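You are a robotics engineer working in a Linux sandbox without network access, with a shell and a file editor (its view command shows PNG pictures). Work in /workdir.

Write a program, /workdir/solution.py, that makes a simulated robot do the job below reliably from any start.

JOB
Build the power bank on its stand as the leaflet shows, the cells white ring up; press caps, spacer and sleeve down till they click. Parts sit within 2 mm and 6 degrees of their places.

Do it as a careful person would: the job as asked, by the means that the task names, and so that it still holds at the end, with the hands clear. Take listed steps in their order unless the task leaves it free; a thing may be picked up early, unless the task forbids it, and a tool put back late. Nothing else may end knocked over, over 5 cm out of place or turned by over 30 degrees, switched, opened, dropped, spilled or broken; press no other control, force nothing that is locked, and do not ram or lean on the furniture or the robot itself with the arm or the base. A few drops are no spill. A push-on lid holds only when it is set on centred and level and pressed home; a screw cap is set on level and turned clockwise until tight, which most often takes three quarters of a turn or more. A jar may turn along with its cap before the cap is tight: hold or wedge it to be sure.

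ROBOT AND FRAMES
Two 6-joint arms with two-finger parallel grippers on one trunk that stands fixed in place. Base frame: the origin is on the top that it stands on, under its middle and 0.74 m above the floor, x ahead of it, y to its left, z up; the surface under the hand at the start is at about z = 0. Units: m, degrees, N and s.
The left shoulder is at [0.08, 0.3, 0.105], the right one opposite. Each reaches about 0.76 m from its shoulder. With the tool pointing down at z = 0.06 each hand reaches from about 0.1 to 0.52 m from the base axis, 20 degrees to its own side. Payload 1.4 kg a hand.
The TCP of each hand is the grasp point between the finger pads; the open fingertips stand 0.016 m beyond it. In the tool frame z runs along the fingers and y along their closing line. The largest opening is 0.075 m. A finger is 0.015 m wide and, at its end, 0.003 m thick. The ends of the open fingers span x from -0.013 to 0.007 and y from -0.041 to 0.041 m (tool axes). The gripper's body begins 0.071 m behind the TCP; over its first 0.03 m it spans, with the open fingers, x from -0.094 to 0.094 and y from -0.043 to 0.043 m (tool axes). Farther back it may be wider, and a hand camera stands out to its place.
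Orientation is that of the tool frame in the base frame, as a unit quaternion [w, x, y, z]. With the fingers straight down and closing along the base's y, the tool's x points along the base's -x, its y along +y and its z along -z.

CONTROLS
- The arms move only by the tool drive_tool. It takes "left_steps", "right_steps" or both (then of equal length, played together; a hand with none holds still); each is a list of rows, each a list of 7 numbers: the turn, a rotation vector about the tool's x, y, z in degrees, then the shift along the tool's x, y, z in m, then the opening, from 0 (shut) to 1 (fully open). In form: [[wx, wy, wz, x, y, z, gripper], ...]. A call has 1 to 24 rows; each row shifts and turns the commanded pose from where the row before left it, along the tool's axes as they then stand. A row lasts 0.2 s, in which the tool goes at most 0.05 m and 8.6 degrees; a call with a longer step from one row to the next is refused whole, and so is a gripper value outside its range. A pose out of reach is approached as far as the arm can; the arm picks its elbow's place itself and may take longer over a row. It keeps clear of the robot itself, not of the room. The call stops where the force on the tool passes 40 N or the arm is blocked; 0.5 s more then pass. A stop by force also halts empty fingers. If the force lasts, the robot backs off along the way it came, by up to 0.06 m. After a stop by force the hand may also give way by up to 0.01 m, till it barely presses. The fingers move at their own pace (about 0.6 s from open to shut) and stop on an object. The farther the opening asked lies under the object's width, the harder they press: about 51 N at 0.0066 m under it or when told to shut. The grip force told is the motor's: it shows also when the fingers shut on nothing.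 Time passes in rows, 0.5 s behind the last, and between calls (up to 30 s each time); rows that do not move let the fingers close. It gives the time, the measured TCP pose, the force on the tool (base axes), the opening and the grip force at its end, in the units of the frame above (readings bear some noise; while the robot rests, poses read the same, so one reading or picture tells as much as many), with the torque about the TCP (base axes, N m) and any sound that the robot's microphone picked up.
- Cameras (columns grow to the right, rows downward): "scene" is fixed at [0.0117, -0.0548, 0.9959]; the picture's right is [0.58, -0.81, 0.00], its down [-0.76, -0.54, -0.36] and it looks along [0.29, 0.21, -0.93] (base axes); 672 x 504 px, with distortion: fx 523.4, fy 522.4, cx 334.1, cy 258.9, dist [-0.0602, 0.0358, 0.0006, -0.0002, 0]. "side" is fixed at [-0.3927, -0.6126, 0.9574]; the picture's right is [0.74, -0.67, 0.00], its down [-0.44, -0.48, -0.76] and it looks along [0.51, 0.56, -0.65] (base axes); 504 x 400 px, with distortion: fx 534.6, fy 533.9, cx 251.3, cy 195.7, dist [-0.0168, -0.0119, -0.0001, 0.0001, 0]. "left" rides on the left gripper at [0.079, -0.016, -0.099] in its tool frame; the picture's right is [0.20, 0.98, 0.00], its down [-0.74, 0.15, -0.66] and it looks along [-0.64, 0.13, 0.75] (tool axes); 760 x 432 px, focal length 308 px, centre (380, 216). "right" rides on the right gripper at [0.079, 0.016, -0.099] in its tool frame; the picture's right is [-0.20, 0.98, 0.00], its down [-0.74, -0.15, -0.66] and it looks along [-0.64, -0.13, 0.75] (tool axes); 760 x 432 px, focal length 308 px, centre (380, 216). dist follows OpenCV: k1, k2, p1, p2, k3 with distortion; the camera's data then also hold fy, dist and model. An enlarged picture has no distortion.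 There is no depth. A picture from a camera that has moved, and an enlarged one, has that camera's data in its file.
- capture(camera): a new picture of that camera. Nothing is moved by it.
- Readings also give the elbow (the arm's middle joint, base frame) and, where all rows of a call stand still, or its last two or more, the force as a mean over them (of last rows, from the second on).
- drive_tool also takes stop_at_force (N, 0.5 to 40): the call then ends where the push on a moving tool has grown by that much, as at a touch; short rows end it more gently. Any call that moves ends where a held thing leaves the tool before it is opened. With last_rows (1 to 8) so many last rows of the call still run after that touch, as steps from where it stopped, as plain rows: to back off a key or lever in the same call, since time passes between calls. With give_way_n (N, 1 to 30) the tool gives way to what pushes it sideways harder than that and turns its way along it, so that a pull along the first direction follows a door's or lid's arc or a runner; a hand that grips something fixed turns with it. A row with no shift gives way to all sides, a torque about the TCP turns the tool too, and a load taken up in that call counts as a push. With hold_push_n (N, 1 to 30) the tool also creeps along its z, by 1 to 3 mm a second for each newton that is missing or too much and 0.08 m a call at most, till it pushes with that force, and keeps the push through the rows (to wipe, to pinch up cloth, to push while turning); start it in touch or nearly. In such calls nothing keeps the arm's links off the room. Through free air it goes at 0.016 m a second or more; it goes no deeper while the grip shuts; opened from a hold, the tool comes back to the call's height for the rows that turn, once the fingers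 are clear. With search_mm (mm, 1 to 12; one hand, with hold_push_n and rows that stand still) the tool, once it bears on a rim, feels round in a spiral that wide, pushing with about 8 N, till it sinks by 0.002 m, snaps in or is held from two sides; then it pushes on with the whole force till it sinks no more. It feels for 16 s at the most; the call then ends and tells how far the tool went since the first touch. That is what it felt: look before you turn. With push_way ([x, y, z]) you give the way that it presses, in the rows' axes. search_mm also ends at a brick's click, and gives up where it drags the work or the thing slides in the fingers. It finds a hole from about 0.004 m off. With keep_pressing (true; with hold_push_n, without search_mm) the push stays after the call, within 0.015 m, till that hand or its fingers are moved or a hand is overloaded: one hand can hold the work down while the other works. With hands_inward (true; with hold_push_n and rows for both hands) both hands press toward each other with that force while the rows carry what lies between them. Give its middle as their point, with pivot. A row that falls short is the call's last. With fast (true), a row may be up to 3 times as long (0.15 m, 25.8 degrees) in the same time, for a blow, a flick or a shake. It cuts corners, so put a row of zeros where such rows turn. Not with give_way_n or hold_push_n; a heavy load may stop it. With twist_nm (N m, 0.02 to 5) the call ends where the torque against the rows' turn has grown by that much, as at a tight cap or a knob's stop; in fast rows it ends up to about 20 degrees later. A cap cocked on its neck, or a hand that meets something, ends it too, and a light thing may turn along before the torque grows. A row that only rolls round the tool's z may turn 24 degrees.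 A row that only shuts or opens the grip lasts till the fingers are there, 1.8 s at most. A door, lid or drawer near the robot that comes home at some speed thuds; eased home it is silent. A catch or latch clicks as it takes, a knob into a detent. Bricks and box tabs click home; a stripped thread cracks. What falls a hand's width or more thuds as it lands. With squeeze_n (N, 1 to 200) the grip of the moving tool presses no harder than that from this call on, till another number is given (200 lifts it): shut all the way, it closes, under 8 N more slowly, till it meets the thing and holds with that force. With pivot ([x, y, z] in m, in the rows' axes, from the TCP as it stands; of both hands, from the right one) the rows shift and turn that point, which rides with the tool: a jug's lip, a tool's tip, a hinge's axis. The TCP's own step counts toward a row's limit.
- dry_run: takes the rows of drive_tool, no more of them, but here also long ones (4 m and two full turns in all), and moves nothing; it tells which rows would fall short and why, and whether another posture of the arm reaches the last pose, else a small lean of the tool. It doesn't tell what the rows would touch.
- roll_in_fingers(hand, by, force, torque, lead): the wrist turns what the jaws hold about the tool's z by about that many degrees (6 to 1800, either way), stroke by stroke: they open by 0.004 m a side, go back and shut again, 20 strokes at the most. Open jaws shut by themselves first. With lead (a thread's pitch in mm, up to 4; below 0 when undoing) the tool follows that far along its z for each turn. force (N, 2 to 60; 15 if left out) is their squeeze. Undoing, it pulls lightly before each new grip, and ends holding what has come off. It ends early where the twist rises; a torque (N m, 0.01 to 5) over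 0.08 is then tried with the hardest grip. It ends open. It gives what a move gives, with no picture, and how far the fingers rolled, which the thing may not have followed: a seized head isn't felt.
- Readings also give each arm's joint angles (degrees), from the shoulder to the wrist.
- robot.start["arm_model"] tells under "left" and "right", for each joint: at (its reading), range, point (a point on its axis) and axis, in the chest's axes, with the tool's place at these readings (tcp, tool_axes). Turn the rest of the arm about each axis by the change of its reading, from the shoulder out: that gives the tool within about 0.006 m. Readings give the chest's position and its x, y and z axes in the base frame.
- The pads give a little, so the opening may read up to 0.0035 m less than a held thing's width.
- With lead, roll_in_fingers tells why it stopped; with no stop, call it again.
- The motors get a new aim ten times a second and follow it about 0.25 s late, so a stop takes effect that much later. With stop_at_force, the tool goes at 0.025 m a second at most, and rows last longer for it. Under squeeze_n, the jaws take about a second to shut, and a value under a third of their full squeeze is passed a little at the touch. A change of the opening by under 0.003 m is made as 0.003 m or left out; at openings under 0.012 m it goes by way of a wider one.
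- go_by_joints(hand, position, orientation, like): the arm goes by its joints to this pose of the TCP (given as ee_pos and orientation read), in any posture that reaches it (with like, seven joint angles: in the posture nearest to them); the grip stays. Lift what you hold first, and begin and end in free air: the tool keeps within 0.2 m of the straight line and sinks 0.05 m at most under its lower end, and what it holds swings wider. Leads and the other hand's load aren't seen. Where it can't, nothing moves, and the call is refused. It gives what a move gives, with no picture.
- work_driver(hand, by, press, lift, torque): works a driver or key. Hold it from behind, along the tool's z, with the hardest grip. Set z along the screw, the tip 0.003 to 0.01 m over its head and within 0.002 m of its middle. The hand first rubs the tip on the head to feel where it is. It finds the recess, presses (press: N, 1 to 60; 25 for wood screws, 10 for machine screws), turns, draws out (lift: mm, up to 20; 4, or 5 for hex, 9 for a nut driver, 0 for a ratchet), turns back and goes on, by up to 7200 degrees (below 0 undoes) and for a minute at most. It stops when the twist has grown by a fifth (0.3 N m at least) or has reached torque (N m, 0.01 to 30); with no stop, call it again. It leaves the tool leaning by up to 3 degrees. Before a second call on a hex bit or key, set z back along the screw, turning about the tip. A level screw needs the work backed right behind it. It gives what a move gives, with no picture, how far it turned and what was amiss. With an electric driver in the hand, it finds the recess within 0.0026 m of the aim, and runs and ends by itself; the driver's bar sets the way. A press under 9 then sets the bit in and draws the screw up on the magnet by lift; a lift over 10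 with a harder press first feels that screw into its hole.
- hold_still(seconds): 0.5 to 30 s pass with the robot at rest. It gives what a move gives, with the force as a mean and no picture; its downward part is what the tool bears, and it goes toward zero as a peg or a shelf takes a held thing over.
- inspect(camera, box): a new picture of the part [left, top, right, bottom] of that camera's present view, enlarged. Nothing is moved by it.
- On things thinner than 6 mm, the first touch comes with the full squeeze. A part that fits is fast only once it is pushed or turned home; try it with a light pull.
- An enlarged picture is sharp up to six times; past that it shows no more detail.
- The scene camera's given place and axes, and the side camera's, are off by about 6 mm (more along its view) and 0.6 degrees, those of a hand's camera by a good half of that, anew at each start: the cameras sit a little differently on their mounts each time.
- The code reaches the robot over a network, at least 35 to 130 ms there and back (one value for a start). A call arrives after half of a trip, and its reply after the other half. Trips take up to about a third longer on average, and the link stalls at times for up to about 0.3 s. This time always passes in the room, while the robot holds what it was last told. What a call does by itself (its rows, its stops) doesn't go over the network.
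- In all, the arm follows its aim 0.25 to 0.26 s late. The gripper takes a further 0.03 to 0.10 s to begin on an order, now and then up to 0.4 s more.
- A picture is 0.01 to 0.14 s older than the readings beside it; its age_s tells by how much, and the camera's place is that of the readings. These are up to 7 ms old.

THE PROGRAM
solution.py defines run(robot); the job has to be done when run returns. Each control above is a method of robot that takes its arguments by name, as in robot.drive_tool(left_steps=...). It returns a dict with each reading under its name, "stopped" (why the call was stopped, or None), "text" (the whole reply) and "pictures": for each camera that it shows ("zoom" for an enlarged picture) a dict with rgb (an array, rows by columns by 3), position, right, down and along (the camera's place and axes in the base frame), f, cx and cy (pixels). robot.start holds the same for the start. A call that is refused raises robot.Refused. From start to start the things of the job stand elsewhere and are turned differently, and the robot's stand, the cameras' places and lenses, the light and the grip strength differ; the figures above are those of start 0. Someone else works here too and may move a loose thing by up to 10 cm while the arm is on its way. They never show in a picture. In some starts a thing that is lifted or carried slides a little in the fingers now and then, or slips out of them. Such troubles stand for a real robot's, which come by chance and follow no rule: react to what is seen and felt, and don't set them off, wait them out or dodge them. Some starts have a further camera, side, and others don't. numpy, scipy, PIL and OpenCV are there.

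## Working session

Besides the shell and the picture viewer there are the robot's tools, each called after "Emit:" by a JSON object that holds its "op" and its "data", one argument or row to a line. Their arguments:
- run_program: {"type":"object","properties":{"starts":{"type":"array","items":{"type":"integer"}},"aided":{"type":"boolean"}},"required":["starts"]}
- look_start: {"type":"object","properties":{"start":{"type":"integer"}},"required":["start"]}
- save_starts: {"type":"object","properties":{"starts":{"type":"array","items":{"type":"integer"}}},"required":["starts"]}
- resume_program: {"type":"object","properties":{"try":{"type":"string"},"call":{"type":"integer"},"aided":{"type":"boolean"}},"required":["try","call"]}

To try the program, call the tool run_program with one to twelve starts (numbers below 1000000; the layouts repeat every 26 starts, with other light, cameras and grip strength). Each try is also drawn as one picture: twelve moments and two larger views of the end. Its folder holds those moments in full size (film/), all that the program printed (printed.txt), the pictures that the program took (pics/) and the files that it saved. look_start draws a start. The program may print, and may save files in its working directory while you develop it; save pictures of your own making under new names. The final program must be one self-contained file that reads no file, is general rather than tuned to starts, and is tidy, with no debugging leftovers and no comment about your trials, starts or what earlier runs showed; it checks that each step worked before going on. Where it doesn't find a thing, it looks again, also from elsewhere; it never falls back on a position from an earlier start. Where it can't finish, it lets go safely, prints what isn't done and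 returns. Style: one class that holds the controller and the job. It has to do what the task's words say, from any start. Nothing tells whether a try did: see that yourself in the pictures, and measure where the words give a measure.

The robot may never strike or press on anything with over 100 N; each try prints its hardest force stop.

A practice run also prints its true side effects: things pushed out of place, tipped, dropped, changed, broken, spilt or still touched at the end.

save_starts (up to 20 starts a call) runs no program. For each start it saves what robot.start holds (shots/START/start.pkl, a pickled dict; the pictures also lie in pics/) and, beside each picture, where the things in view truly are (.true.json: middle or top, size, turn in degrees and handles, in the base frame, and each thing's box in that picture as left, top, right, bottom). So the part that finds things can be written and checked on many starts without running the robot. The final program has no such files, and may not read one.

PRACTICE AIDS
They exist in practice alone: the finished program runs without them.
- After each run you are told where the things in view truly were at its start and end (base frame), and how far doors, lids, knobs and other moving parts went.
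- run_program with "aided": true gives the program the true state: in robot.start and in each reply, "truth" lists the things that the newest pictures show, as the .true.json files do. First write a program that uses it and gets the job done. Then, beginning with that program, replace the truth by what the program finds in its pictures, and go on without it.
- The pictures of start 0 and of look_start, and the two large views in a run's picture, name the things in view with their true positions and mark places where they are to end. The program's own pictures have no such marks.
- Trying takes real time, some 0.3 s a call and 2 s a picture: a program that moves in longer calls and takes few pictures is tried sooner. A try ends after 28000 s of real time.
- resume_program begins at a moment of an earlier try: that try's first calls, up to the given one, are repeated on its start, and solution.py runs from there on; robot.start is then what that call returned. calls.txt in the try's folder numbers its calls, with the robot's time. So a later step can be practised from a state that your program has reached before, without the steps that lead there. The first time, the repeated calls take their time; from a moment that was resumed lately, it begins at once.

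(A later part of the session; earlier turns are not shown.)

```bash
cd /workdir && cat src/d_vision.py src/e_room.py src/f_job.py
```

```text
# ---------------------------------------------------------------- pictures

TABLE_COLOUR = np.array([85.0, 125.0, 104.0], np.float32)


def table_gain(rgb):
    """Gains that bring the green table top to its usual colour; None where it doesn't show."""
    r, g, b = (pixels := rgb[::4, ::4].reshape(-1, 3).astype(np.float32)).T
    table = pixels[(g > 1.3 * r) & (g > 1.06 * b) & (b > 1.05 * r) & (g < 2.6 * r) & (g > 40) & (g < 250)]
    if len(table) < 0.04 * len(pixels):
        return None
    lit = table[table[:, 1] >= np.median(table[:, 1])]
    return TABLE_COLOUR / np.median(lit, axis=0)


def camera_pose(picture):
    axes = np.c_[picture['right'], picture['down'], picture['along']]
    return frame(Rotation.from_matrix(axes).as_matrix(), picture['position'])


def pixels(view, points):
    """Where points in the camera's axes lie in the view."""
    return points[..., :2] / np.maximum(points[..., 2:], 1e-3) * view.f + view.centre


def rays(view, where):
    where = (np.asarray(where, float) - view.centre) / view.f
    return np.concatenate([where, np.ones_like(where[..., :1])], -1)


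def inside(view, where, border=0):
    height, width = view.image.shape[:2]
    return np.all((where >= border) & (where <= [width - 1 - border, height - 1 - border]), -1)


def sample(image, where):
    where = np.asarray(where, np.float32)
    return cv2.remap(image, where[..., 0], where[..., 1], cv2.INTER_LINEAR, borderMode=cv2.BORDER_REPLICATE)


def shrunk(view, factor):
    if factor <= 1:
        return view
    image = cv2.resize(view.image, None, fx=1 / factor, fy=1 / factor, interpolation=cv2.INTER_AREA)
    return Record(image=image, f=view.f / factor, centre=(view.centre + 0.5) / factor - 0.5)


def coarsened(view):
    """The view at the size at which its colours are read."""
    if not hasattr(view, 'coarse'):
        view.coarse = shrunk(view, view.f / 1050)
    return view.coarse


def cropped(view, where, margin):
    low = np.maximum(where.min(0) - margin, 0).astype(int)
    high = (where.max(0) + margin).astype(int)
    return Record(image=view.image[low[1]:high[1], low[0]:high[0]], f=view.f, centre=view.centre - low)


def outline(view, X, shape, step, blockers=()):
    """Points on the edges that the shape shows from pose X in the camera's axes, about a step of pixels
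    apart, with their outward normals in the picture, their colour weights and the share that is in sight.
    Blockers are (pose in the camera's axes, model, margin)."""
    eye = inv(X)[:3, 3]
    lines = [(points, weights, k, True) for k, (points, weights) in enumerate(shape.bodies) if weights]
    lines += [(points, weights, 0, False) for points, weights in shape.loops
              if (eye[2] > points[0, 2]) == (points[0, 2] > 0)]
    found = []
    for points, weights, owner, hull in lines:
        seen = apply(X, points)
        where = pixels(view, seen)
        a = cv2.convexHull(where.astype(np.float32), returnPoints=False)[:, 0] if hull else np.arange(len(points))
        b = np.roll(a, -1)
        along = where[b] - where[a]
        length = np.linalg.norm(along, axis=1) + 1e-9
        count = int(np.clip(length.sum() / step, 10, 400))
        run = (np.arange(count) + 0.5) * length.sum() / count
        k = np.searchsorted(np.cumsum(length), run)
        t = 1 + (run - np.cumsum(length)[k]) / length[k]
        t = (t * seen[a[k], 2] / (t * seen[a[k], 2] + (1 - t) * seen[b[k], 2]))[:, None]
        sense = np.sign(np.sum(where[a, 0] * where[b, 1] - where[a, 1] * where[b, 0]))
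        found.append(np.c_[points[a[k]] * (1 - t) + points[b[k]] * t, sense * unit(along[k])[:, ::-1] * [1, -1],
                           np.tile(weights, (count, 1)), np.full(count, owner)])
    found = np.vstack(found)
    points, owner = found[:, :3], found[:, 8]
    shown = np.ones(len(points), bool)
    for k, bounds in enumerate(shape.bounds):
        shown &= (owner == k) | ~hidden(eye, points + unit(eye - points) * MM, bounds, 0.15 * MM)
    seen = apply(X, points)
    clear = shown & inside(view, pixels(view, seen), 4) & (seen[:, 2] > 0.02)
    for Y, other, margin in blockers:
        ends = apply(inv(Y), seen - unit(seen) * (2.5 * margin + 0.5 * MM))
        for bounds in other.bounds:
            clear &= ~hidden(inv(Y)[:3, 3], ends, bounds, margin)
    found = found[clear]
    return found[:, :3], found[:, 3:5], found[:, 5:8], clear.sum() / max(shown.sum(), 1)


def edge_offsets(view, where, normals, weights, reach):
    """How far along each normal the best edge of the wanted colour lies, and whether there is one."""
    steps = np.arange(-reach - 3, reach + 4)
    line = where[:, None] + steps[None, :, None] * normals[:, None]
    aside = 1.5 * (normals[:, ::-1] * [-1, 1])[:, None]
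    profile = np.einsum('ijk,ik->ij', sum(sample(view.image, line + k * aside) for k in (-1, 0, 1)) / 3, weights)
    fall = (profile[:, :-4] + 2 * profile[:, 1:-3] - 2 * profile[:, 3:-1] - profile[:, 4:]) / 6
    steps = steps[3:-3]
    peak = (fall[:, 1:-1] >= fall[:, :-2]) & (fall[:, 1:-1] >= fall[:, 2:])
    score = np.where(peak, fall[:, 1:-1] * np.exp(-0.5 * (steps / (0.8 * reach)) ** 2), -1)
    i, j = np.arange(len(where)), score.argmax(1)
    before, best, after = fall[i, j], fall[i, j + 1], fall[i, j + 2]
    fine = np.clip(0.5 * (before - after) / np.minimum(before - 2 * best + after, -1e-6), -0.5, 0.5)
    return steps[j] + fine, (score[i, j] > 0) & (best > 3)


def pixel_rates(view, X, points, normals):
    """How far edge points move along their normals in the picture as the pose is nudged."""
    seen = apply(X, points)
    g = np.c_[normals, -np.sum(normals * seen[:, :2], 1) / seen[:, 2]] * view.f / seen[:, 2:] @ X[:3, :3]
    return np.c_[g, np.cross(points, g)]


def rough_pose(view, X, shape, prior, blockers):
    """The best match of the outline among poses that the prior allows, and the step of that search in pixels."""
    middle = (shape.low + shape.high) / 2
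    rates = pixel_rates(view, X, np.tile(middle, (2, 1)), np.eye(2))
    scatter = rates @ prior @ rates.T
    reach = min(3 * np.sqrt(np.linalg.eigvalsh(scatter)[-1]) + 3, 300)
    factor = max(1.0, reach / 18)
    small = shrunk(view, factor)
    smooth = cv2.GaussianBlur(small.image, (0, 0), 0.9)
    slopes = [cv2.Sobel(smooth, -1, 1, 0) / -8, cv2.Sobel(smooth, -1, 0, 1) / -8]
    span = np.arange(-round(reach / factor), round(reach / factor) + 1)
    moves = np.stack(np.meshgrid(span, span), -1).reshape(-1, 2)
    unlikely = 0.02 * np.sum(moves @ np.linalg.inv(scatter / factor ** 2 + np.eye(2)) * moves, 1)
    toward = unit(X[:3, :3].T @ apply(X, middle))
    radius = (shape.high - shape.low)[:2].max() / 2 * small.f / X[2, 3]

    def tries(sigma):
        count = min(int(2.5 * sigma * radius / 2 + 0.5), 5)
        return np.linspace(-2.5 * sigma, 2.5 * sigma, 2 * count + 1) if count else [0.0]

    best = (-np.inf, X, moves[0] * 0)
    variances, axes = np.linalg.eigh(prior[3:, 3:])
    for angle, scale in itertools.product(tries(np.sqrt(variances[-1])),
                                          tries(np.sqrt(toward @ prior[:3, :3] @ toward) / X[2, 3])):
        Y = nudge(X, np.r_[toward * scale * X[2, 3], axes[:, -1] * angle])
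        points, normals, weights, _ = outline(small, Y, shape, max(2, radius / 9), blockers)
        if len(points) < 6:
            continue
        where = pixels(small, apply(Y, points))[:, None] + moves
        score = np.zeros(len(moves))
        for w in np.unique(weights, axis=0):
            these = np.all(weights == w, 1)
            fall = sum(sample(slope @ w.astype(np.float32), where[these]) * normals[these, k, None]
                       for k, slope in enumerate(slopes))
            score += np.clip(fall, -3, 6).sum(0)
        score = score / len(points) - unlikely
        if score.max() > best[0]:
            best = (score.max(), Y, moves[score.argmax()])
    _, Y, move = best
    ray = unit(apply(Y, middle))
    swing = frame(rot(np.cross(ray, unit(rays(small, pixels(small, ray) + move)))))
    d = offset(X, Y) + prior @ rates.T @ np.linalg.solve(scatter + 1e-3 * np.eye(2), move * factor)
    Z = nudge(X, d)
    Z[:3, 3] += unit(apply(swing @ Y, middle)) * np.linalg.norm(apply(Z, middle)) - apply(Z, middle)
    return Z, factor


def fit_pose(view, X, shape, prior, blockers=()):
    """Fits the shape's edges to the view, starting from the expected pose X with its covariance.
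    Gives the pose, the information that the picture holds about it, its pull against the expectation,
    the matched share of the edges in sight, and the share that is in sight; None where next to nothing is."""
    points, normals, _, _ = outline(view, X, shape, 12, blockers)
    if len(points) < 5:
        return None
    rates = pixel_rates(view, X, points, normals)
    reach = 2.5 * np.sqrt(np.sum(rates @ prior * rates, 1).mean())
    view = cropped(view, pixels(view, apply(X, shape.corners)), 3 * reach + 20)
    Y = X
    if reach > 9:
        Y, factor = rough_pose(view, X, shape, prior, blockers)
        reach = 4 * factor
    stiffness = np.linalg.inv(prior)
    for reach in (max(reach, 4), max(reach / 1.5, 4), max(reach / 2.5, 3), max(reach / 4, 3), 3):
        level = shrunk(view, reach / 7)
        reach = int(round(min(reach, 7)))
        points, normals, weights, share = outline(level, Y, shape, 4, blockers)
        if len(points) < 8:
            return None
        where = pixels(level, apply(Y, points))
        offsets, good = edge_offsets(level, where, normals, weights, reach)
        goal = where + offsets[:, None] * normals
        for _ in range(3):
            miss = np.sum((goal - pixels(level, apply(Y, points))) * normals, 1)
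            rates = pixel_rates(level, Y, points, normals)
            w = good / (1 + (miss / (0.35 * reach)) ** 2) ** 2 * min(1.0, 60 / len(points))
            information = rates.T @ (rates * w[:, None])
            Y = nudge(Y, np.linalg.solve(information + stiffness, rates.T @ (w * miss) + stiffness @ offset(Y, X)))
    close = max(1.2, 0.3 * MM * view.f / Y[2, 3])
    return Record(pose=Y, information=information, pull=stiffness @ offset(X, Y),
                  match=np.mean(good & (np.abs(miss) < close)), share=share, count=len(points))


def mosaic(whole, tiles, zoom):
    """One undistorted view from enlarged pictures of the same camera, evened out in brightness."""
    height, width = np.multiply(whole['rgb'].shape[:2], zoom)
    view = Record(image=np.zeros((height, width, 3), np.float32), f=whole['f'] * zoom,
                  centre=np.array([whole['cx'], whole['cy']]) * zoom - 0.5)
    gain = table_gain(whole['rgb'])
    gain = np.ones(3) if gain is None else gain
    for tile in tiles:
        k = view.f / tile['f']
        move = np.c_[np.eye(2) * k, view.centre - k * (np.array([tile['cx'], tile['cy']]) - 0.5)]
        rgb = tile['rgb'].astype(np.float32)
        same = cv2.warpAffine(whole['rgb'], np.c_[np.eye(2) * zoom / k, (0.5 * (zoom - 1) - move[:, 2]) / k],
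                              rgb.shape[1::-1], borderMode=cv2.BORDER_REPLICATE)
        rgb *= (gain * np.median((same[::6, ::6] + 1.0) / (rgb[::6, ::6] + 1.0))).astype(np.float32)
        cv2.warpAffine(rgb, move, (int(width), int(height)), view.image, borderMode=cv2.BORDER_TRANSPARENT)
    return view


# ---------------------------------------------------------------- finding things

# Ranges of log(red / green), log(blue / green) and brightness.
COLOURS = {
    'table': ((-0.56, -0.24), (-0.3, -0.09), (35, 255)),
    'card': ((0.03, 0.24), (-0.33, -0.1), (45, 230)),
    'stand': ((-0.17, -0.035), (0.02, 0.16), (50, 170)),
    'holder': ((-0.12, 0.12), (-0.12, 0.12), (0, 80)),
    'foot cap': ((-0.2, 0.2), (-0.25, 0.2), (0, 62)),
    'plate': ((0.26, 0.65), (-0.55, -0.17), (60, 400)),
    'spacer': ((-0.1, 0.09), (-0.14, 0.02), (105, 400)),
    'cell': ((0.05, 0.8), (0.35, 1.3), (35, 400)),
    'bridge': ((0.8, 2.5), (-0.45, 0.25), (55, 400)),
    'board': ((-1.3, -0.45), (-0.7, -0.31), (35, 200)),
    'sleeve': ((-1.6, -0.25), (0.17, 1.0), (25, 400)),
    'top cap': ((-0.07, 0.05), (-0.045, 0.06), (100, 400)),
    'dust cap': ((0.42, 1.0), (-1.6, -0.65), (70, 400)),
}
BENCH = np.array([[-0.1, -0.62], [0.64, 0.82]])


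def coloured(view, *names):
    """Mask of the pixels that have one of the named colours."""
    if not hasattr(view, 'tints'):
        r, g, b = cv2.split(cv2.GaussianBlur(view.image, (0, 0), 0.8) + 1)
        view.tints = cv2.merge([np.log(r / g), np.log(b / g), np.maximum(np.maximum(r, g), b)])
    return np.any([cv2.inRange(view.tints, *np.transpose(COLOURS[name])) for name in names], 0)


def lookup(view, mask, points):
    """The mask's value at points given in the camera's axes; 0 outside the view."""
    scale = view.f / np.maximum(points[..., 2], 1e-3)
    u, v = (np.rint(points[..., k] * scale + view.centre[k]).astype(int) for k in (0, 1))
    within = (u >= 0) & (v >= 0) & (u < mask.shape[1]) & (v < mask.shape[0]) & (points[..., 2] > 0.02)
    return within * mask[v * within, u * within]


def likely_places(view, eye, kind, rest, count):
    """Places at which the resting thing's colour fills its outline and the bench shows round it, best first."""
    to_camera = inv(eye)
    corners = apply(rest, MODELS[kind].corners)
    low, high = corners.min(0), corners.max(0)
    size = (high - low)[:2] / 2
    heights = (0.8 * high[2], 0.45 * high[2]) if high[2] > 0.04 else (high[2],)
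    scale = view.f / max(eye[2, 3], 0.1)
    kernel = cv2.getStructuringElement(cv2.MORPH_ELLIPSE, (2 * int(scale * min(0.013, size.min() * 1.15)) + 1,) * 2)
    ground, tinted = coloured(view, 'table', 'card'), coloured(view, kind)
    if kind == 'cell':  # from above, little but its white top shows
        own = (cv2.dilate(tinted.astype(np.uint8), kernel) > 0) & ~ground
    else:
        speck = np.ones((1, 1) if kind == 'spacer' else (2, 2), np.uint8)
        own = cv2.morphologyEx(cv2.morphologyEx(tinted.astype(np.uint8), cv2.MORPH_OPEN, speck), cv2.MORPH_CLOSE, kernel) > 0
    way = rays(view, np.argwhere(own[::2, ::2])[:, ::-1] * 2) @ eye[:3, :3].T
    way = way[way[:, 2] < -0.1]
    pitch = np.clip(size.min() / 3, 3 * MM, 7 * MM)
    spots = np.rint((eye[:2, 3] + way[:, :2] * (heights[0] - eye[2, 3]) / way[:, 2:]) / pitch)
    spots = np.unique(spots @ [1, 1j]) * pitch
    spots = np.c_[spots.real, spots.imag, np.zeros(len(spots))]
    spots = spots[np.all((spots[:, :2] > BENCH[0]) & (spots[:, :2] < BENCH[1]), 1)]
    square = np.stack(np.meshgrid(np.linspace(-0.85, 0.85, 6), np.linspace(-0.7, 0.7, 3)), -1).reshape(-1, 2)
    border = np.array([(x, y) for x in np.linspace(-1, 1, 5) for y in (-1, 0, 1) if max(abs(x), abs(y)) == 1])
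    within = np.vstack([np.c_[square * size, np.full(len(square), z)] for z in heights])
    around = [np.c_[border * (size + 7 * MM), np.full(len(border), z)] for z in (low[2], high[2])]
    yaws = np.arange(0, np.pi, 10 * DEG) if size.max() > 1.2 * size.min() else np.zeros(1)
    scores = np.zeros((len(spots), len(yaws)))
< truncated lines 290-393 >
...0, 0, 0, 0.05), (0, 0.75, 0.25, 0, 0, 0.04), (0, 0.5, 0.5, 0, 0, 0.04),
                      (0, 0.25, 0.75, 0, 0, 0.04), (0, 0, 1, 0, 0, 0.045), (0, 0, 0, 0, 1, 0.048)])
ROUGH_HAND = np.array([(0, 0, -10, 45, 0), (-15, 0, -60, 55, 0), (-65, 0, -60, 55, 0), (65, 0, -95, 35, 0),
                       (-44, 0, -125, 35, 0), (-44, 0, -185, 42, 0)]) * MM
HAND_CORNERS = np.array([(x, y, z) for x, w, z in ((97, 25, -88), (-95, 45, -45), (7, 45, -55), (-80, 20, -200))
                         for y in (-w, w)]) * MM


def free_heights(view, eye, ground):
    """For each column of the bench, the lowest level through which the view sees bare ground."""
    to_camera = inv(eye)
    feet = apply(to_camera, FEET).astype(np.float32)
    heights = np.full(COLUMNS.shape[:2], np.inf)
    for z in LEVELS[LEVELS < eye[2, 3] - 0.03][::-1]:
        heights[lookup(view, ground, feet + (z * to_camera[:3, 2]).astype(np.float32))] = z
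    return heights


def distance_field(heights):
    """Distances to whatever stands on the bench. What no view looks through is taken to lean back
    like the leaflets; a row in which no table shows is a wall."""
    heights = heights.copy()
    x, y = COLUMNS[..., 0], COLUMNS[..., 1]
    bare = heights == 0
    far_edge = np.where(bare, x, -np.inf).max(0)
    behind = np.maximum(x - np.maximum(grey_opening(far_edge, 25), 0.42), 0)
    heights = np.minimum(heights, np.maximum(0.03 + 2.2 * behind, np.where(x < 0.4, 0.06, 0.13 * (x < far_edge))))
    heights[(x < 0) | (np.min([np.hypot(*(COLUMNS - X[:2, 3]).T).T for X, _, _ in FIXTURES], 0) < 0.1)] = 0
    heights[y > y[:, bare.sum(0) > 10].max() + GRID] = np.inf
    across = np.stack([cv2.distanceTransform((heights <= z).astype(np.uint8), cv2.DIST_L2, 5) for z in LEVELS], -1)
    across = np.minimum(across, 100) * GRID
    return np.stack([np.hypot(across, np.maximum(z - LEVELS - 0.005, 0)).min(-1) for z in LEVELS], -1) - np.maximum(
        heights[..., None].clip(0, 1) - LEVELS, 0) / 3


def room_distance(field, points):
    where = np.concatenate([(points[..., :2] - BENCH[0]) / GRID, points[..., 2:] / LEVELS[1]], -1)
    return map_coordinates(field, np.moveaxis(where, -1, 0), order=1, mode='nearest')


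def prism_distance(X, half, height, points):
    """Signed distance of points from an upright prism with round ends that stands at pose X."""
    p = apply(inv(X), points)
    radius = min(half[1], 0.013) if half[0] > half[1] else half[1]
    a, b = np.abs(p[..., 0]) - half[0] + radius, np.abs(p[..., 1]) - half[1] + radius
    side = np.hypot(np.maximum(a, 0), np.maximum(b, 0)) + np.minimum(np.maximum(a, b), 0) - radius
    up = np.abs(p[..., 2] - height / 2) - height / 2
    return np.hypot(np.maximum(side, 0), np.maximum(up, 0)) + np.minimum(np.maximum(side, up), 0)


def hand_balls(hand, width):
    """Balls (x, y, z, radius, room to spare) that cover the gripper and the way of its closing fingers, in the tool's axes."""
    finger = np.array([(x, y, z, r, spare) for xs, y, z, r, spare in (
        ((-3, 4), 1.4, 14.5, 1.5, 0), ((-11, -3, 5), 2, 6, 2, 0), ((-18, -7, 4), 3, -3, 3, 0),
        ((-29, -14, 1), 6, -16, 6, 1), ((-45, -24, -3), 11, -32, 11, 3), ((-80, -45, -8), 14, -50, 14, 4)) for x in xs]) * MM
    body = [(x, y, -64, 18, 5) for x in (-77, -44, -11) for y in (-27, 0, 27)]
    body += [(-29, 0, -16, 6, 1), (-45, 0, -32, 11, 3), (-80, 0, -50, 14, 4),
             (79, -16 * np.sign(hand.base[1]), -99, 20, 5), (50, 0, -90, 16, 5), (20, 0, -85, 16, 5),
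             (-44, 0, -100, 30, 6), (-44, 0, -135, 30, 6), (-44, 0, -166, 36, 8), (-44, 0, -200, 36, 8)]
    finger[:, 1] += width / 2
    return np.vstack([finger, finger * [1, -1, 1, 1, 1], np.array(body) * MM])


def placed(X, balls):
    """The centres of the balls for arrays of tool poses."""
    return balls[:, :3] @ np.swapaxes(X[..., :3, :3], -1, -2) + X[..., None, :3, 3]


def body_room(hand, q):
    """How far the commanded postures keep the open hand from where the robot stops it for its own body's sake."""
    balls = hand_balls(hand, 0.075)
    X, joints = chain(hand.base, q)
    p = placed(X, balls)
    gaps = [np.linalg.norm(p - joints[..., :1, :], axis=-1) - SHOULDER_BALL,
            np.hypot(p[..., 0], p[..., 1]) - POLE_CONE[0] + POLE_CONE[1] * p[..., 2]]
    for base in BASES.values():
        over = np.abs(p - base) - BASE_BOX
        gaps.append(np.linalg.norm(np.maximum(over, 0), axis=-1) + np.minimum(over.max(-1), 0))
    return (np.min(gaps, 0) - balls[:, 3]).min(-1)


def load_balls(X, shape):
    """Balls on the surface of a held thing."""
    counts = np.ceil((shape.high - shape.low) / 0.028).astype(int) + 1
    r = 2 * MM
    points = list(itertools.product(*(np.linspace(a + r, b - r, n) for a, b, n in zip(shape.low, shape.high, counts))))
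    return np.c_[apply(X, points), np.full(len(points), r), np.zeros(len(points))]


def arm_balls(base, q, carried):
    """Centres, radii and wanted spare room of the balls that the tool carries and of those on the arm."""
    X, joints = chain(base, q)
    return (np.concatenate([placed(X, carried), ARM_BALLS[:, :5] @ joints], -2), np.r_[carried[:, 3], ARM_BALLS[:, 5]],
            np.r_[carried[:, 4], np.full(len(ARM_BALLS), 0.01)])


# ---------------------------------------------------------------- the job

DOWN = turn(EY, np.pi)
FLIPS = np.array([np.eye(4), turn(EZ, np.pi)])
TIP = 16 * MM


def resting(kind, axis, degrees):
    """The pose of a part that lies on the table, turned over about the axis, with its middle over the origin."""
    over = turn(axis, degrees * DEG)
    corners = apply(over, MODELS[kind].corners)
    return shift(*-(corners.min(0) + corners.max(0))[:2] / 2, -corners[:, 2].min()) @ over


def grips(width, tips, along=(0,), leans=range(-30, 41, 10), bite=0.0, spin=0, roll=0, cost=0):
    """Grips on a part that rests rolled about its length: how wide it is there, the fingertips' heights and
    their places along it (mm). The fingers close across the part turned by spin, and lean about a point that
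    is a bite behind their tips (degrees)."""
    return [Record(pose=flat(x * MM, 0, (z + max(bite, 4 * abs(np.sin(lean * DEG)))) * MM, spin * DEG)
                   @ turn(EY, -lean * DEG) @ DOWN @ shift(z=bite * MM - TIP),
                   width=width * MM, roll=roll, cost=cost + abs(x) / 10)
            for z in tips for x in along for lean in leans]


def part(kind, seats=(), lead=0, sink=0, fitting=(), carrying=(), turning=(), squeeze=0, guides=(), press=None,
         waits=0.0, tumbles=(), twins=(0, 180)):
    """A part's data, lengths in mm. Seats: x and z on the stand. Lead: how high over its seat it first meets
    its place. Sink: how far it then goes in by the shoulder alone. Its grips serve for fitting it, only for
    carrying it, or only for turning it over between the hands. Guides: the parts that show its place.
    Press: 'held', or the height and the gap at which the fingertips press it home. Waits: the height at which
    it is laid out. Tumbles: the turns after which it also lies still."""
    shape, holds = MODELS[kind], [*fitting, *carrying, *turning]
    return Record(kind=kind, seats=[shift(x * MM, 0, z * MM) for x, z in seats], lead=lead * MM, sink=sink * MM,
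                  grips=np.array([inv(resting(kind, EX, hold.roll)) @ hold.pose for hold in holds]),
                  widths=np.array([hold.width for hold in holds]), costs=np.array([hold.cost for hold in holds]),
                  fitting=slice(len(fitting)), upright=slice(len(fitting) + len(carrying)), squeeze=squeeze,
                  guides=guides, press=press, waits=shift(z=waits * MM), thin=shape.high[2] < 0.02,
                  rests=[np.eye(4)] + [resting(kind, *tumble) for tumble in tumbles],
                  twins=[shift(*shape.middle) @ turn(EX, a * DEG) @ shift(*-shape.middle) for a in twins])


def overturned(width, tips, thickness, along=(0, -32, 32)):
    """The grips on a long part that lies upside down or on its side."""
    return grips(width, [tips], along, roll=180) + grips(thickness, [width - 12], along[:1], roll=90, cost=2)


ALONG = (0, -32, 32)
PARTS = {p.kind: p for p in (
    part('stand', twins=[0]),
    part('holder', twins=[0]),
    part('foot cap', [(0, 14)], 4.5, 1.5, grips(29.4, [2.6], ALONG), [], overturned(29.4, 3, 9.8),
         20, ('stand',), (5, 0), waits=13),
    part('plate', [(0, 19)], 7.5, 1, grips(21.4, [-0.6], ALONG), [], overturned(21.4, 0, 3), 15, ('stand',), waits=13),
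    part('spacer', [(0, 21)], 6, 4, grips(22.2, [10]), grips(22.2, [10], ALONG[1:]),
         grips(22.2, [10], ALONG, roll=180) + grips(22, [10], (-10.5, 10.5), roll=90),
         30, ('stand',), 'held', twins=(0, 90, 180, 270)),
    part('cell', [(x, 22) for x in ROW], 21, 6, grips(18.4, [50], leans=range(-100, 101, 10), bite=6), [],
         grips(18.4, [50], leans=range(-105, 106, 15), bite=6, roll=180),
         25, ('spacer', 'stand', 'cell'), tumbles=[(EY, 90)]),
    part('bridge', [(0, 79.5)], 7.5, 6, grips(25.4, [3.5], ALONG), [], overturned(25.4, 3, 10.3),
         25, ('spacer', 'stand', 'cell'), waits=2.5),
    part('board', [(0, 89.8)], 4.7, 2, grips(18.5, [-1], ALONG) + grips(6.6, [3.5], PORTS, cost=2), [],
         overturned(18.5, 5, 2.5), 15, ('bridge', 'stand'), waits=13),
    part('sleeve', [(0, 19)], 71, 6, grips(29.4, [60, 46, 32]), grips(29.4, [60], ALONG[1:]), [],
         30, ('bridge', 'stand', 'board'), 'held', tumbles=[(EX, 90)]),
    part('top cap', [(0, 101.5)], 4, 2, grips(29.4, [3.8], ALONG), [], overturned(29.4, 1, 7),
         20, ('sleeve', 'stand'), (7, 14)),
    part('dust cap', [(x, 103.5) for x in PORTS], 5, 3, grips(12, [5]),
         grips(20, [4], leans=range(-60, 61, 10), spin=90, cost=1), grips(6, [4.6], roll=180),
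         15, ('top cap', 'sleeve'), (9, 0), tumbles=[(EX, 59), (EX, 90), (EX, 180)]))}

# Where there is no room for a straight grip, the fingers come askew, and the part gives way as they close.
SKEWS = np.array([shift(z=TIP) @ turn(axis, a * DEG) @ shift(z=-TIP)
                  for axis, angles in ((EX, (0, -15, 15, -30, 30)), (EZ, (-18, 18))) for a in angles])
SKEW_COSTS = np.array([0, 5, 5, 10, 10, 6, 6])
MEETINGS = np.array([flat(x, y, 0.19, yaw * DEG) @ turn(EY, -lean * DEG) @ DOWN @ turn(EZ, roll * DEG)
                     for x in (0.23, 0.29) for y in (-0.05, 0.05) for yaw in range(-90, 91, 30)
                     for lean in (40, 65, 90) for roll in range(-90, 91, 30)])
PASSING = 30
LOOKALIKES = (('spacer', 'top cap'), ('foot cap', 'holder', 'fingers'))
PEEKS = np.array([turn(EZ, yaw * DEG) @ turn(EY, lean * DEG) @ DOWN @ shift(0.015, 0, -0.09)
                  for yaw in range(0, 360, 20) for lean in (-30, -15, 0, 15, 30)])
SEARCH_ORDER = ['stand', 'plate', 'sleeve', 'top cap', 'bridge', 'board', 'spacer', 'holder', 'foot cap',
                *['dust cap'] * 2, *['cell'] * 5]

# The sleeve is too wide to be gripped as it lies. One finger dips into an open end, under the upper wall,
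# and tips it up about its far edge till the wall is in line with the fingers and can be pinched.
ENDS = np.array([np.eye(4), shift(z=86 * MM) @ turn(EY, np.pi)])
RIM, FAR_EDGE, BITE = shift(0, 14.1 * MM, 86 * MM), shift(y=-14.7 * MM), 20 * MM
DIPS = np.array([28, 35, 42]) * DEG
PINCHES = np.array([shift(x * MM, 0, -BITE) @ turn(EY, lean * DEG) @ DOWN @ flip @ shift(z=-TIP)
                    for x in (-22, 0, 22) for lean in range(-45, 46, 15) for flip in FLIPS])


def hooking(dip, share):
    """In the lying sleeve's axes: where a pinch is counted from, when that share of the tipping is done."""
    tipped = FAR_EDGE @ turn(EX, -share * dip) @ inv(FAR_EDGE)
    return tipped @ RIM @ turn(EX, (share - 1) * dip) @ shift(y=(1 - share) * BITE * np.tan(dip) / 2)


BEFORE, HOOKED, TIPPED = (np.array([hooking(dip, share) @ shift(z=back) @ PINCHES for dip in DIPS])
                          for share, back in ((0, BITE + 14 * MM), (0, 0), (1, 0)))
HOOK_COSTS = np.array([[-6], [-4], [4]]) + (PINCHES[:, 0, 3] / 0.025) ** 2

SIGNS = {'left': np.array([-1, 1, 1, 1, 1, -1]), 'right': np.array([1, 1, 1, 1, -1, 1])}
FRICTION = np.array([0.4, 1.0, 0.75, 0.55, 0.45, 0.35]) * DEG
SCATTER = np.array([0.1, 0.2, 0.27, 0.15, 0.08, 0.13]) * DEG
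BACK = np.array([1.3, 1.5, 1.8, 1.5, 1.3, 1.5]) * DEG
OFFSETS = np.array([1.6, 0.8, 1.0, 3, 2, 3.5]) * DEG
DRIFT = np.array([0.15, 0.35, 0.2, 0.2, 0.15, 0.15]) * DEG
PLAY = 0.1 * DEG
STILL, SLIP = np.zeros((6, 6)), spread(4, 0.1, 4, 0.5, 7, 0.3)
SHOVE = spread(6, 6, 0.1, 0.1, 0.1, 3)
LOOKOUTS = ((60, 60), (-45, 60), (60, -45), (0, 0), (-80, 30), (30, -80))
STEP, STEP_TURN = 0.045, 8 * DEG


def symmetries(kind, X):
    """The turns about its own axis after which a thing at pose X looks the same and can be gripped."""
    if kind == 'cell':
        level = np.arctan2(X[2, 1], X[2, 0])
        return np.array([turn(EZ, level + a * DEG) for a in range(0, 360, 15 if abs(X[2, 2]) > 0.7 else 180)])
    return FLIPS[:1] if kind == 'sleeve' and X[2, 2] < 0.7 else FLIPS


def depth_of(X, shape, grip):
    """How far the fingertips reach down beside a thing at pose X."""
    return apply(X, shape.corners)[:, 2].max() - apply(X @ grip, EZ * TIP)[2] + 5 * MM * np.sin(tilt_of(X @ grip @ DOWN))


def upward(X):
    """The steepest way along which the fingers of a tool at pose X can be drawn off what lies between them."""
    return unit(EZ - X[:3, 1] * X[2, 1])


def tip_height(X, width):
    """The height of the lower fingertip, for arrays of tool poses."""
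    return X[..., 2, 3] + TIP * X[..., 2, 2] - np.abs(X[..., 2, 1]) * width / 2 - np.abs(X[..., 2, 0]) * 4 * MM


def lever(shape):
    """How far from its middle a part's fit is felt."""
    return min(1.8 * (shape.high[0] - shape.high[1]), 0.048)


def sideways(miss, shape):
    """How far a miss puts the worse end of a part aside."""
    return np.hypot(miss[0], abs(miss[1]) + lever(shape) * abs(miss[5]))


def excess(amount, scale):
    return (np.maximum(amount, 0) / scale) ** 2


def eased(count):
    return (1 - np.cos(np.arange(1, count + 1) * np.pi / count)) / 2


def best_turns(rates, miss):
    """The joint turns, the shoulder's left out, that promise the least miss when their own scatter is counted."""
    options = []
    for chosen in itertools.product((0, 1), (0,), (0, 1), (0, 1), (0, 1), (0, 1)):
        A = rates * chosen
        turns = -np.linalg.solve(A.T @ A + 20 * np.eye(6), A.T @ miss)
        if any(chosen):
            options.append((np.sum((miss + A @ turns) ** 2) + 0.4 * np.sum((A * SCATTER) ** 2), turns * chosen))
    return min(options, key=lambda option: option[0])[1]


def level_spread(X, *sigma):
    """A spread along the base's axes, carried into those of the pose X."""
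    A = adjoint(frame(X[:3, :3].T))
    return A @ spread(*sigma) @ A.T


def finger_spread(X, cov):
    """A spread about the fingertips along the tool's axes, carried into those of a thing held at pose X."""
    A = adjoint(inv(X) @ shift(z=TIP - 4 * MM))
    return A @ cov @ A.T
```

```bash
cd /workdir && sed -n 286,382p src/d_vision.py; sed -n 1,14p src/e_room.py
```

```text
    within = np.vstack([np.c_[square * size, np.full(len(square), z)] for z in heights])
    around = [np.c_[border * (size + 7 * MM), np.full(len(border), z)] for z in (low[2], high[2])]
    yaws = np.arange(0, np.pi, 10 * DEG) if size.max() > 1.2 * size.min() else np.zeros(1)
    scores = np.zeros((len(spots), len(yaws)))
    middles = apply(to_camera, spots)[:, None].astype(np.float32)
    for k, yaw in enumerate(yaws):
        R = to_camera[:3, :3] @ rot(EZ * yaw)
        clear = np.any([lookup(view, ground, middles + ring @ R.T) for ring in around], 0).mean(1)
        some = clear > 0.3
        spill = np.all([lookup(view, tinted, middles[some] + ring @ R.T) for ring in around], 0).mean(1)
        scores[some, k] = (lookup(view, own, middles[some] + within @ R.T).mean(1) - spill) * (0.3 + 0.7 * clear[some])
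    places = []
    while len(places) < count and scores.size and scores.max() > 0.3:
        i, k = np.unravel_index(scores.argmax(), scores.shape)
        places.append(flat(*spots[i], yaws[k]))
        scores[np.linalg.norm(spots - spots[i], axis=1) < max(size.max(), 0.017)] = 0
    return places


def silhouette(view, X, shape, margin):
    """Mask of the pixels within a margin of a shape that has the pose X in the camera's axes."""
    mask, corners = np.zeros(view.image.shape[:2], np.uint8), apply(X, shape.corners)
    if corners[:, 2].min() > 0.03:
        hull = cv2.convexHull(np.rint(pixels(view, corners)).astype(np.int32))
        cv2.fillConvexPoly(mask, hull, 1)
        cv2.polylines(mask, [hull], True, 1, int(2 * margin * view.f / corners[:, 2].mean()) + 1)
    return mask > 0


def grown(mask, by):
    """The mask widened by so many pixels."""
    return cv2.distanceTransform((~mask).astype(np.uint8), cv2.DIST_L2, 3) <= by


def colour_votes(view, kind, explained, scale):
    """How much each pixel speaks for a thing of that kind: its colour does, unless the patch is too wide or
    is explained by something else, and bare ground speaks against it. The scale is in pixels to the metre."""
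    size = (MODELS[kind].high - MODELS[kind].low) * scale
    own = cv2.morphologyEx((coloured(view, kind) & ~explained).astype(np.uint8), cv2.MORPH_OPEN, np.ones((2, 2), np.uint8)) > 0
    gap, wide = min(0.011 * scale, 0.45 * size[1]), 0.8 * np.linalg.norm(np.sort(size)[:2])
    own = ~grown(~grown(own, gap), gap)
    own &= ~grown(~grown(~own, wide), 1.5 * wide)
    return np.where(own, 1, np.where(coloured(view, 'table', 'card'), -1, -0.25 * ~explained)).astype(np.float32)


def skin(shape, dice, count=120):
    """Points all over a shape, counted from its middle, and the outward area that each stands for."""
    hull = ConvexHull(shape.corners - shape.middle)
    corners = hull.points[hull.simplices]
    areas = np.linalg.norm(np.cross(corners[:, 1] - corners[:, 0], corners[:, 2] - corners[:, 0]), axis=1) / 2
    faces = np.searchsorted(np.cumsum(areas), (np.arange(count) + 0.5) * areas.sum() / count)
    return np.einsum('ij,ijk->ik', dice.dirichlet(np.ones(3), count), corners[faces]), hull.equations[faces, :3] / count


def likely_poses(sights, shape, rests, region, apart):
    """Poses, however tilted, in which a shape covers the most votes of all the sights, with their merits, best
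    first. A sight is a view, its camera's pose and its votes; the region is a box for the shape's middle."""
    dice = np.random.default_rng(0)
    points, areas = np.float32(skin(shape, dice))

    def merit(turns, middles):
        R = np.float32(np.swapaxes(turns.as_matrix(), 1, 2))
        where, facing = points @ R + np.float32(middles[:, None]), areas @ R
        lowest = where[..., 2].min(1)
        total = -(np.minimum(lowest, 0) / 0.02) ** 2 - 0.5 * np.abs(lowest) - 10 * np.abs(middles - middles.clip(*region)).sum(1)
        for view, eye, votes in sights:
            ray = where - np.float32(eye[:3, 3])
            shown = np.maximum(-np.sum(facing * unit(ray), -1), 0)
            total += np.sum(shown * lookup(view, votes, ray @ np.float32(eye[:3, :3])), 1)
        return total

    middles = [region.mean(0)]
    for view, eye, votes in sights:
        way = rays(view, dice.permutation(np.argwhere(votes > 0))[:, ::-1]) @ eye[:3, :3].T
        way = np.tile(way[way[:, 2] < -0.2], (1 + 4000 // (len(way) + 1), 1))
        heights = region[0, 2] + np.ptp(region[:, 2]) * dice.random((len(way), 1)) ** 2
        spots = eye[:3, 3] + way * (heights - eye[2, 3]) / way[:, 2:]
        middles += list(spots[np.all(spots == spots.clip(*region), 1)][:4000])
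    middles = np.array(middles)
    turns = (Rotation.from_euler('xyz', dice.normal(0, [0.15, 0.15, 20], middles.shape))
             * Rotation.from_matrix(dice.choice(rests, len(middles))[:, :3, :3]))
    scores, chosen = merit(turns, middles), []
    for _ in range(32):
        chosen.append(scores.argmax())
        scores[np.linalg.norm(middles - middles[chosen[-1]], axis=1) < 0.04] -= 0.03
        scores[chosen[-1]] = -np.inf
    turns, middles, parents = turns[chosen], middles[chosen], np.repeat(np.arange(32), 40)
    for scale in np.geomspace(1, 0.06, 22):
        steps = dice.normal(0, scale, (len(parents), 6)) * dice.random((len(parents), 6)) ** 2 * np.repeat([0.025, 0.7], 3)
        steps[::40] = 0
        turns, middles = Rotation.from_rotvec(steps[:, 3:]) * turns[parents], middles[parents] + steps[:, :3]
        scores = merit(turns, middles)
        best = np.arange(32) * 40 + scores.reshape(32, 40).argmax(1)
        best = best[np.argsort(-scores[best])]
        turns, middles, scores = turns[best], middles[best], scores[best]
    return [(frame(turns[k].as_matrix(), middles[k]) @ shift(*-shape.middle), scores[k]) for k in range(32)
            if np.all(np.linalg.norm(middles[:k] - middles[k], axis=1) > apart)]


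# ---------------------------------------------------------------- the room

GRID = 6 * MM
LEVELS = np.arange(0, 0.34, 0.01)
COLUMNS = np.stack(np.meshgrid(*(np.arange(a, b, GRID) for a, b in BENCH.T), indexing='ij'), -1)
FEET = np.dstack([COLUMNS, np.zeros(COLUMNS.shape[:2])])
FIXTURES = [(shift(), 0.05, 0.03), (shift(), 0.025, 1.0)] + [(frame(p=base), 0.04, 0.15) for base in BASES.values()]
BASE_BOX, SHOULDER_BALL, POLE_CONE = np.array([0.041, 0.116, 0.057]), 0.055, (0.068, 0.36)
ARM_BALLS = np.array([(0.45, 0.55, 0, 0, 0, 0.04), (0, 1, 0, 0, 0, 0.05), (0, 0.75, 0.25, 0, 0, 0.04), (0, 0.5, 0.5, 0, 0, 0.04),
                      (0, 0.25, 0.75, 0, 0, 0.04), (0, 0, 1, 0, 0, 0.045), (0, 0, 0, 0, 1, 0.048)])
ROUGH_HAND = np.array([(0, 0, -10, 45, 0), (-15, 0, -60, 55, 0), (-65, 0, -60, 55, 0), (65, 0, -95, 35, 0),
                       (-44, 0, -125, 35, 0), (-44, 0, -185, 42, 0)]) * MM
```

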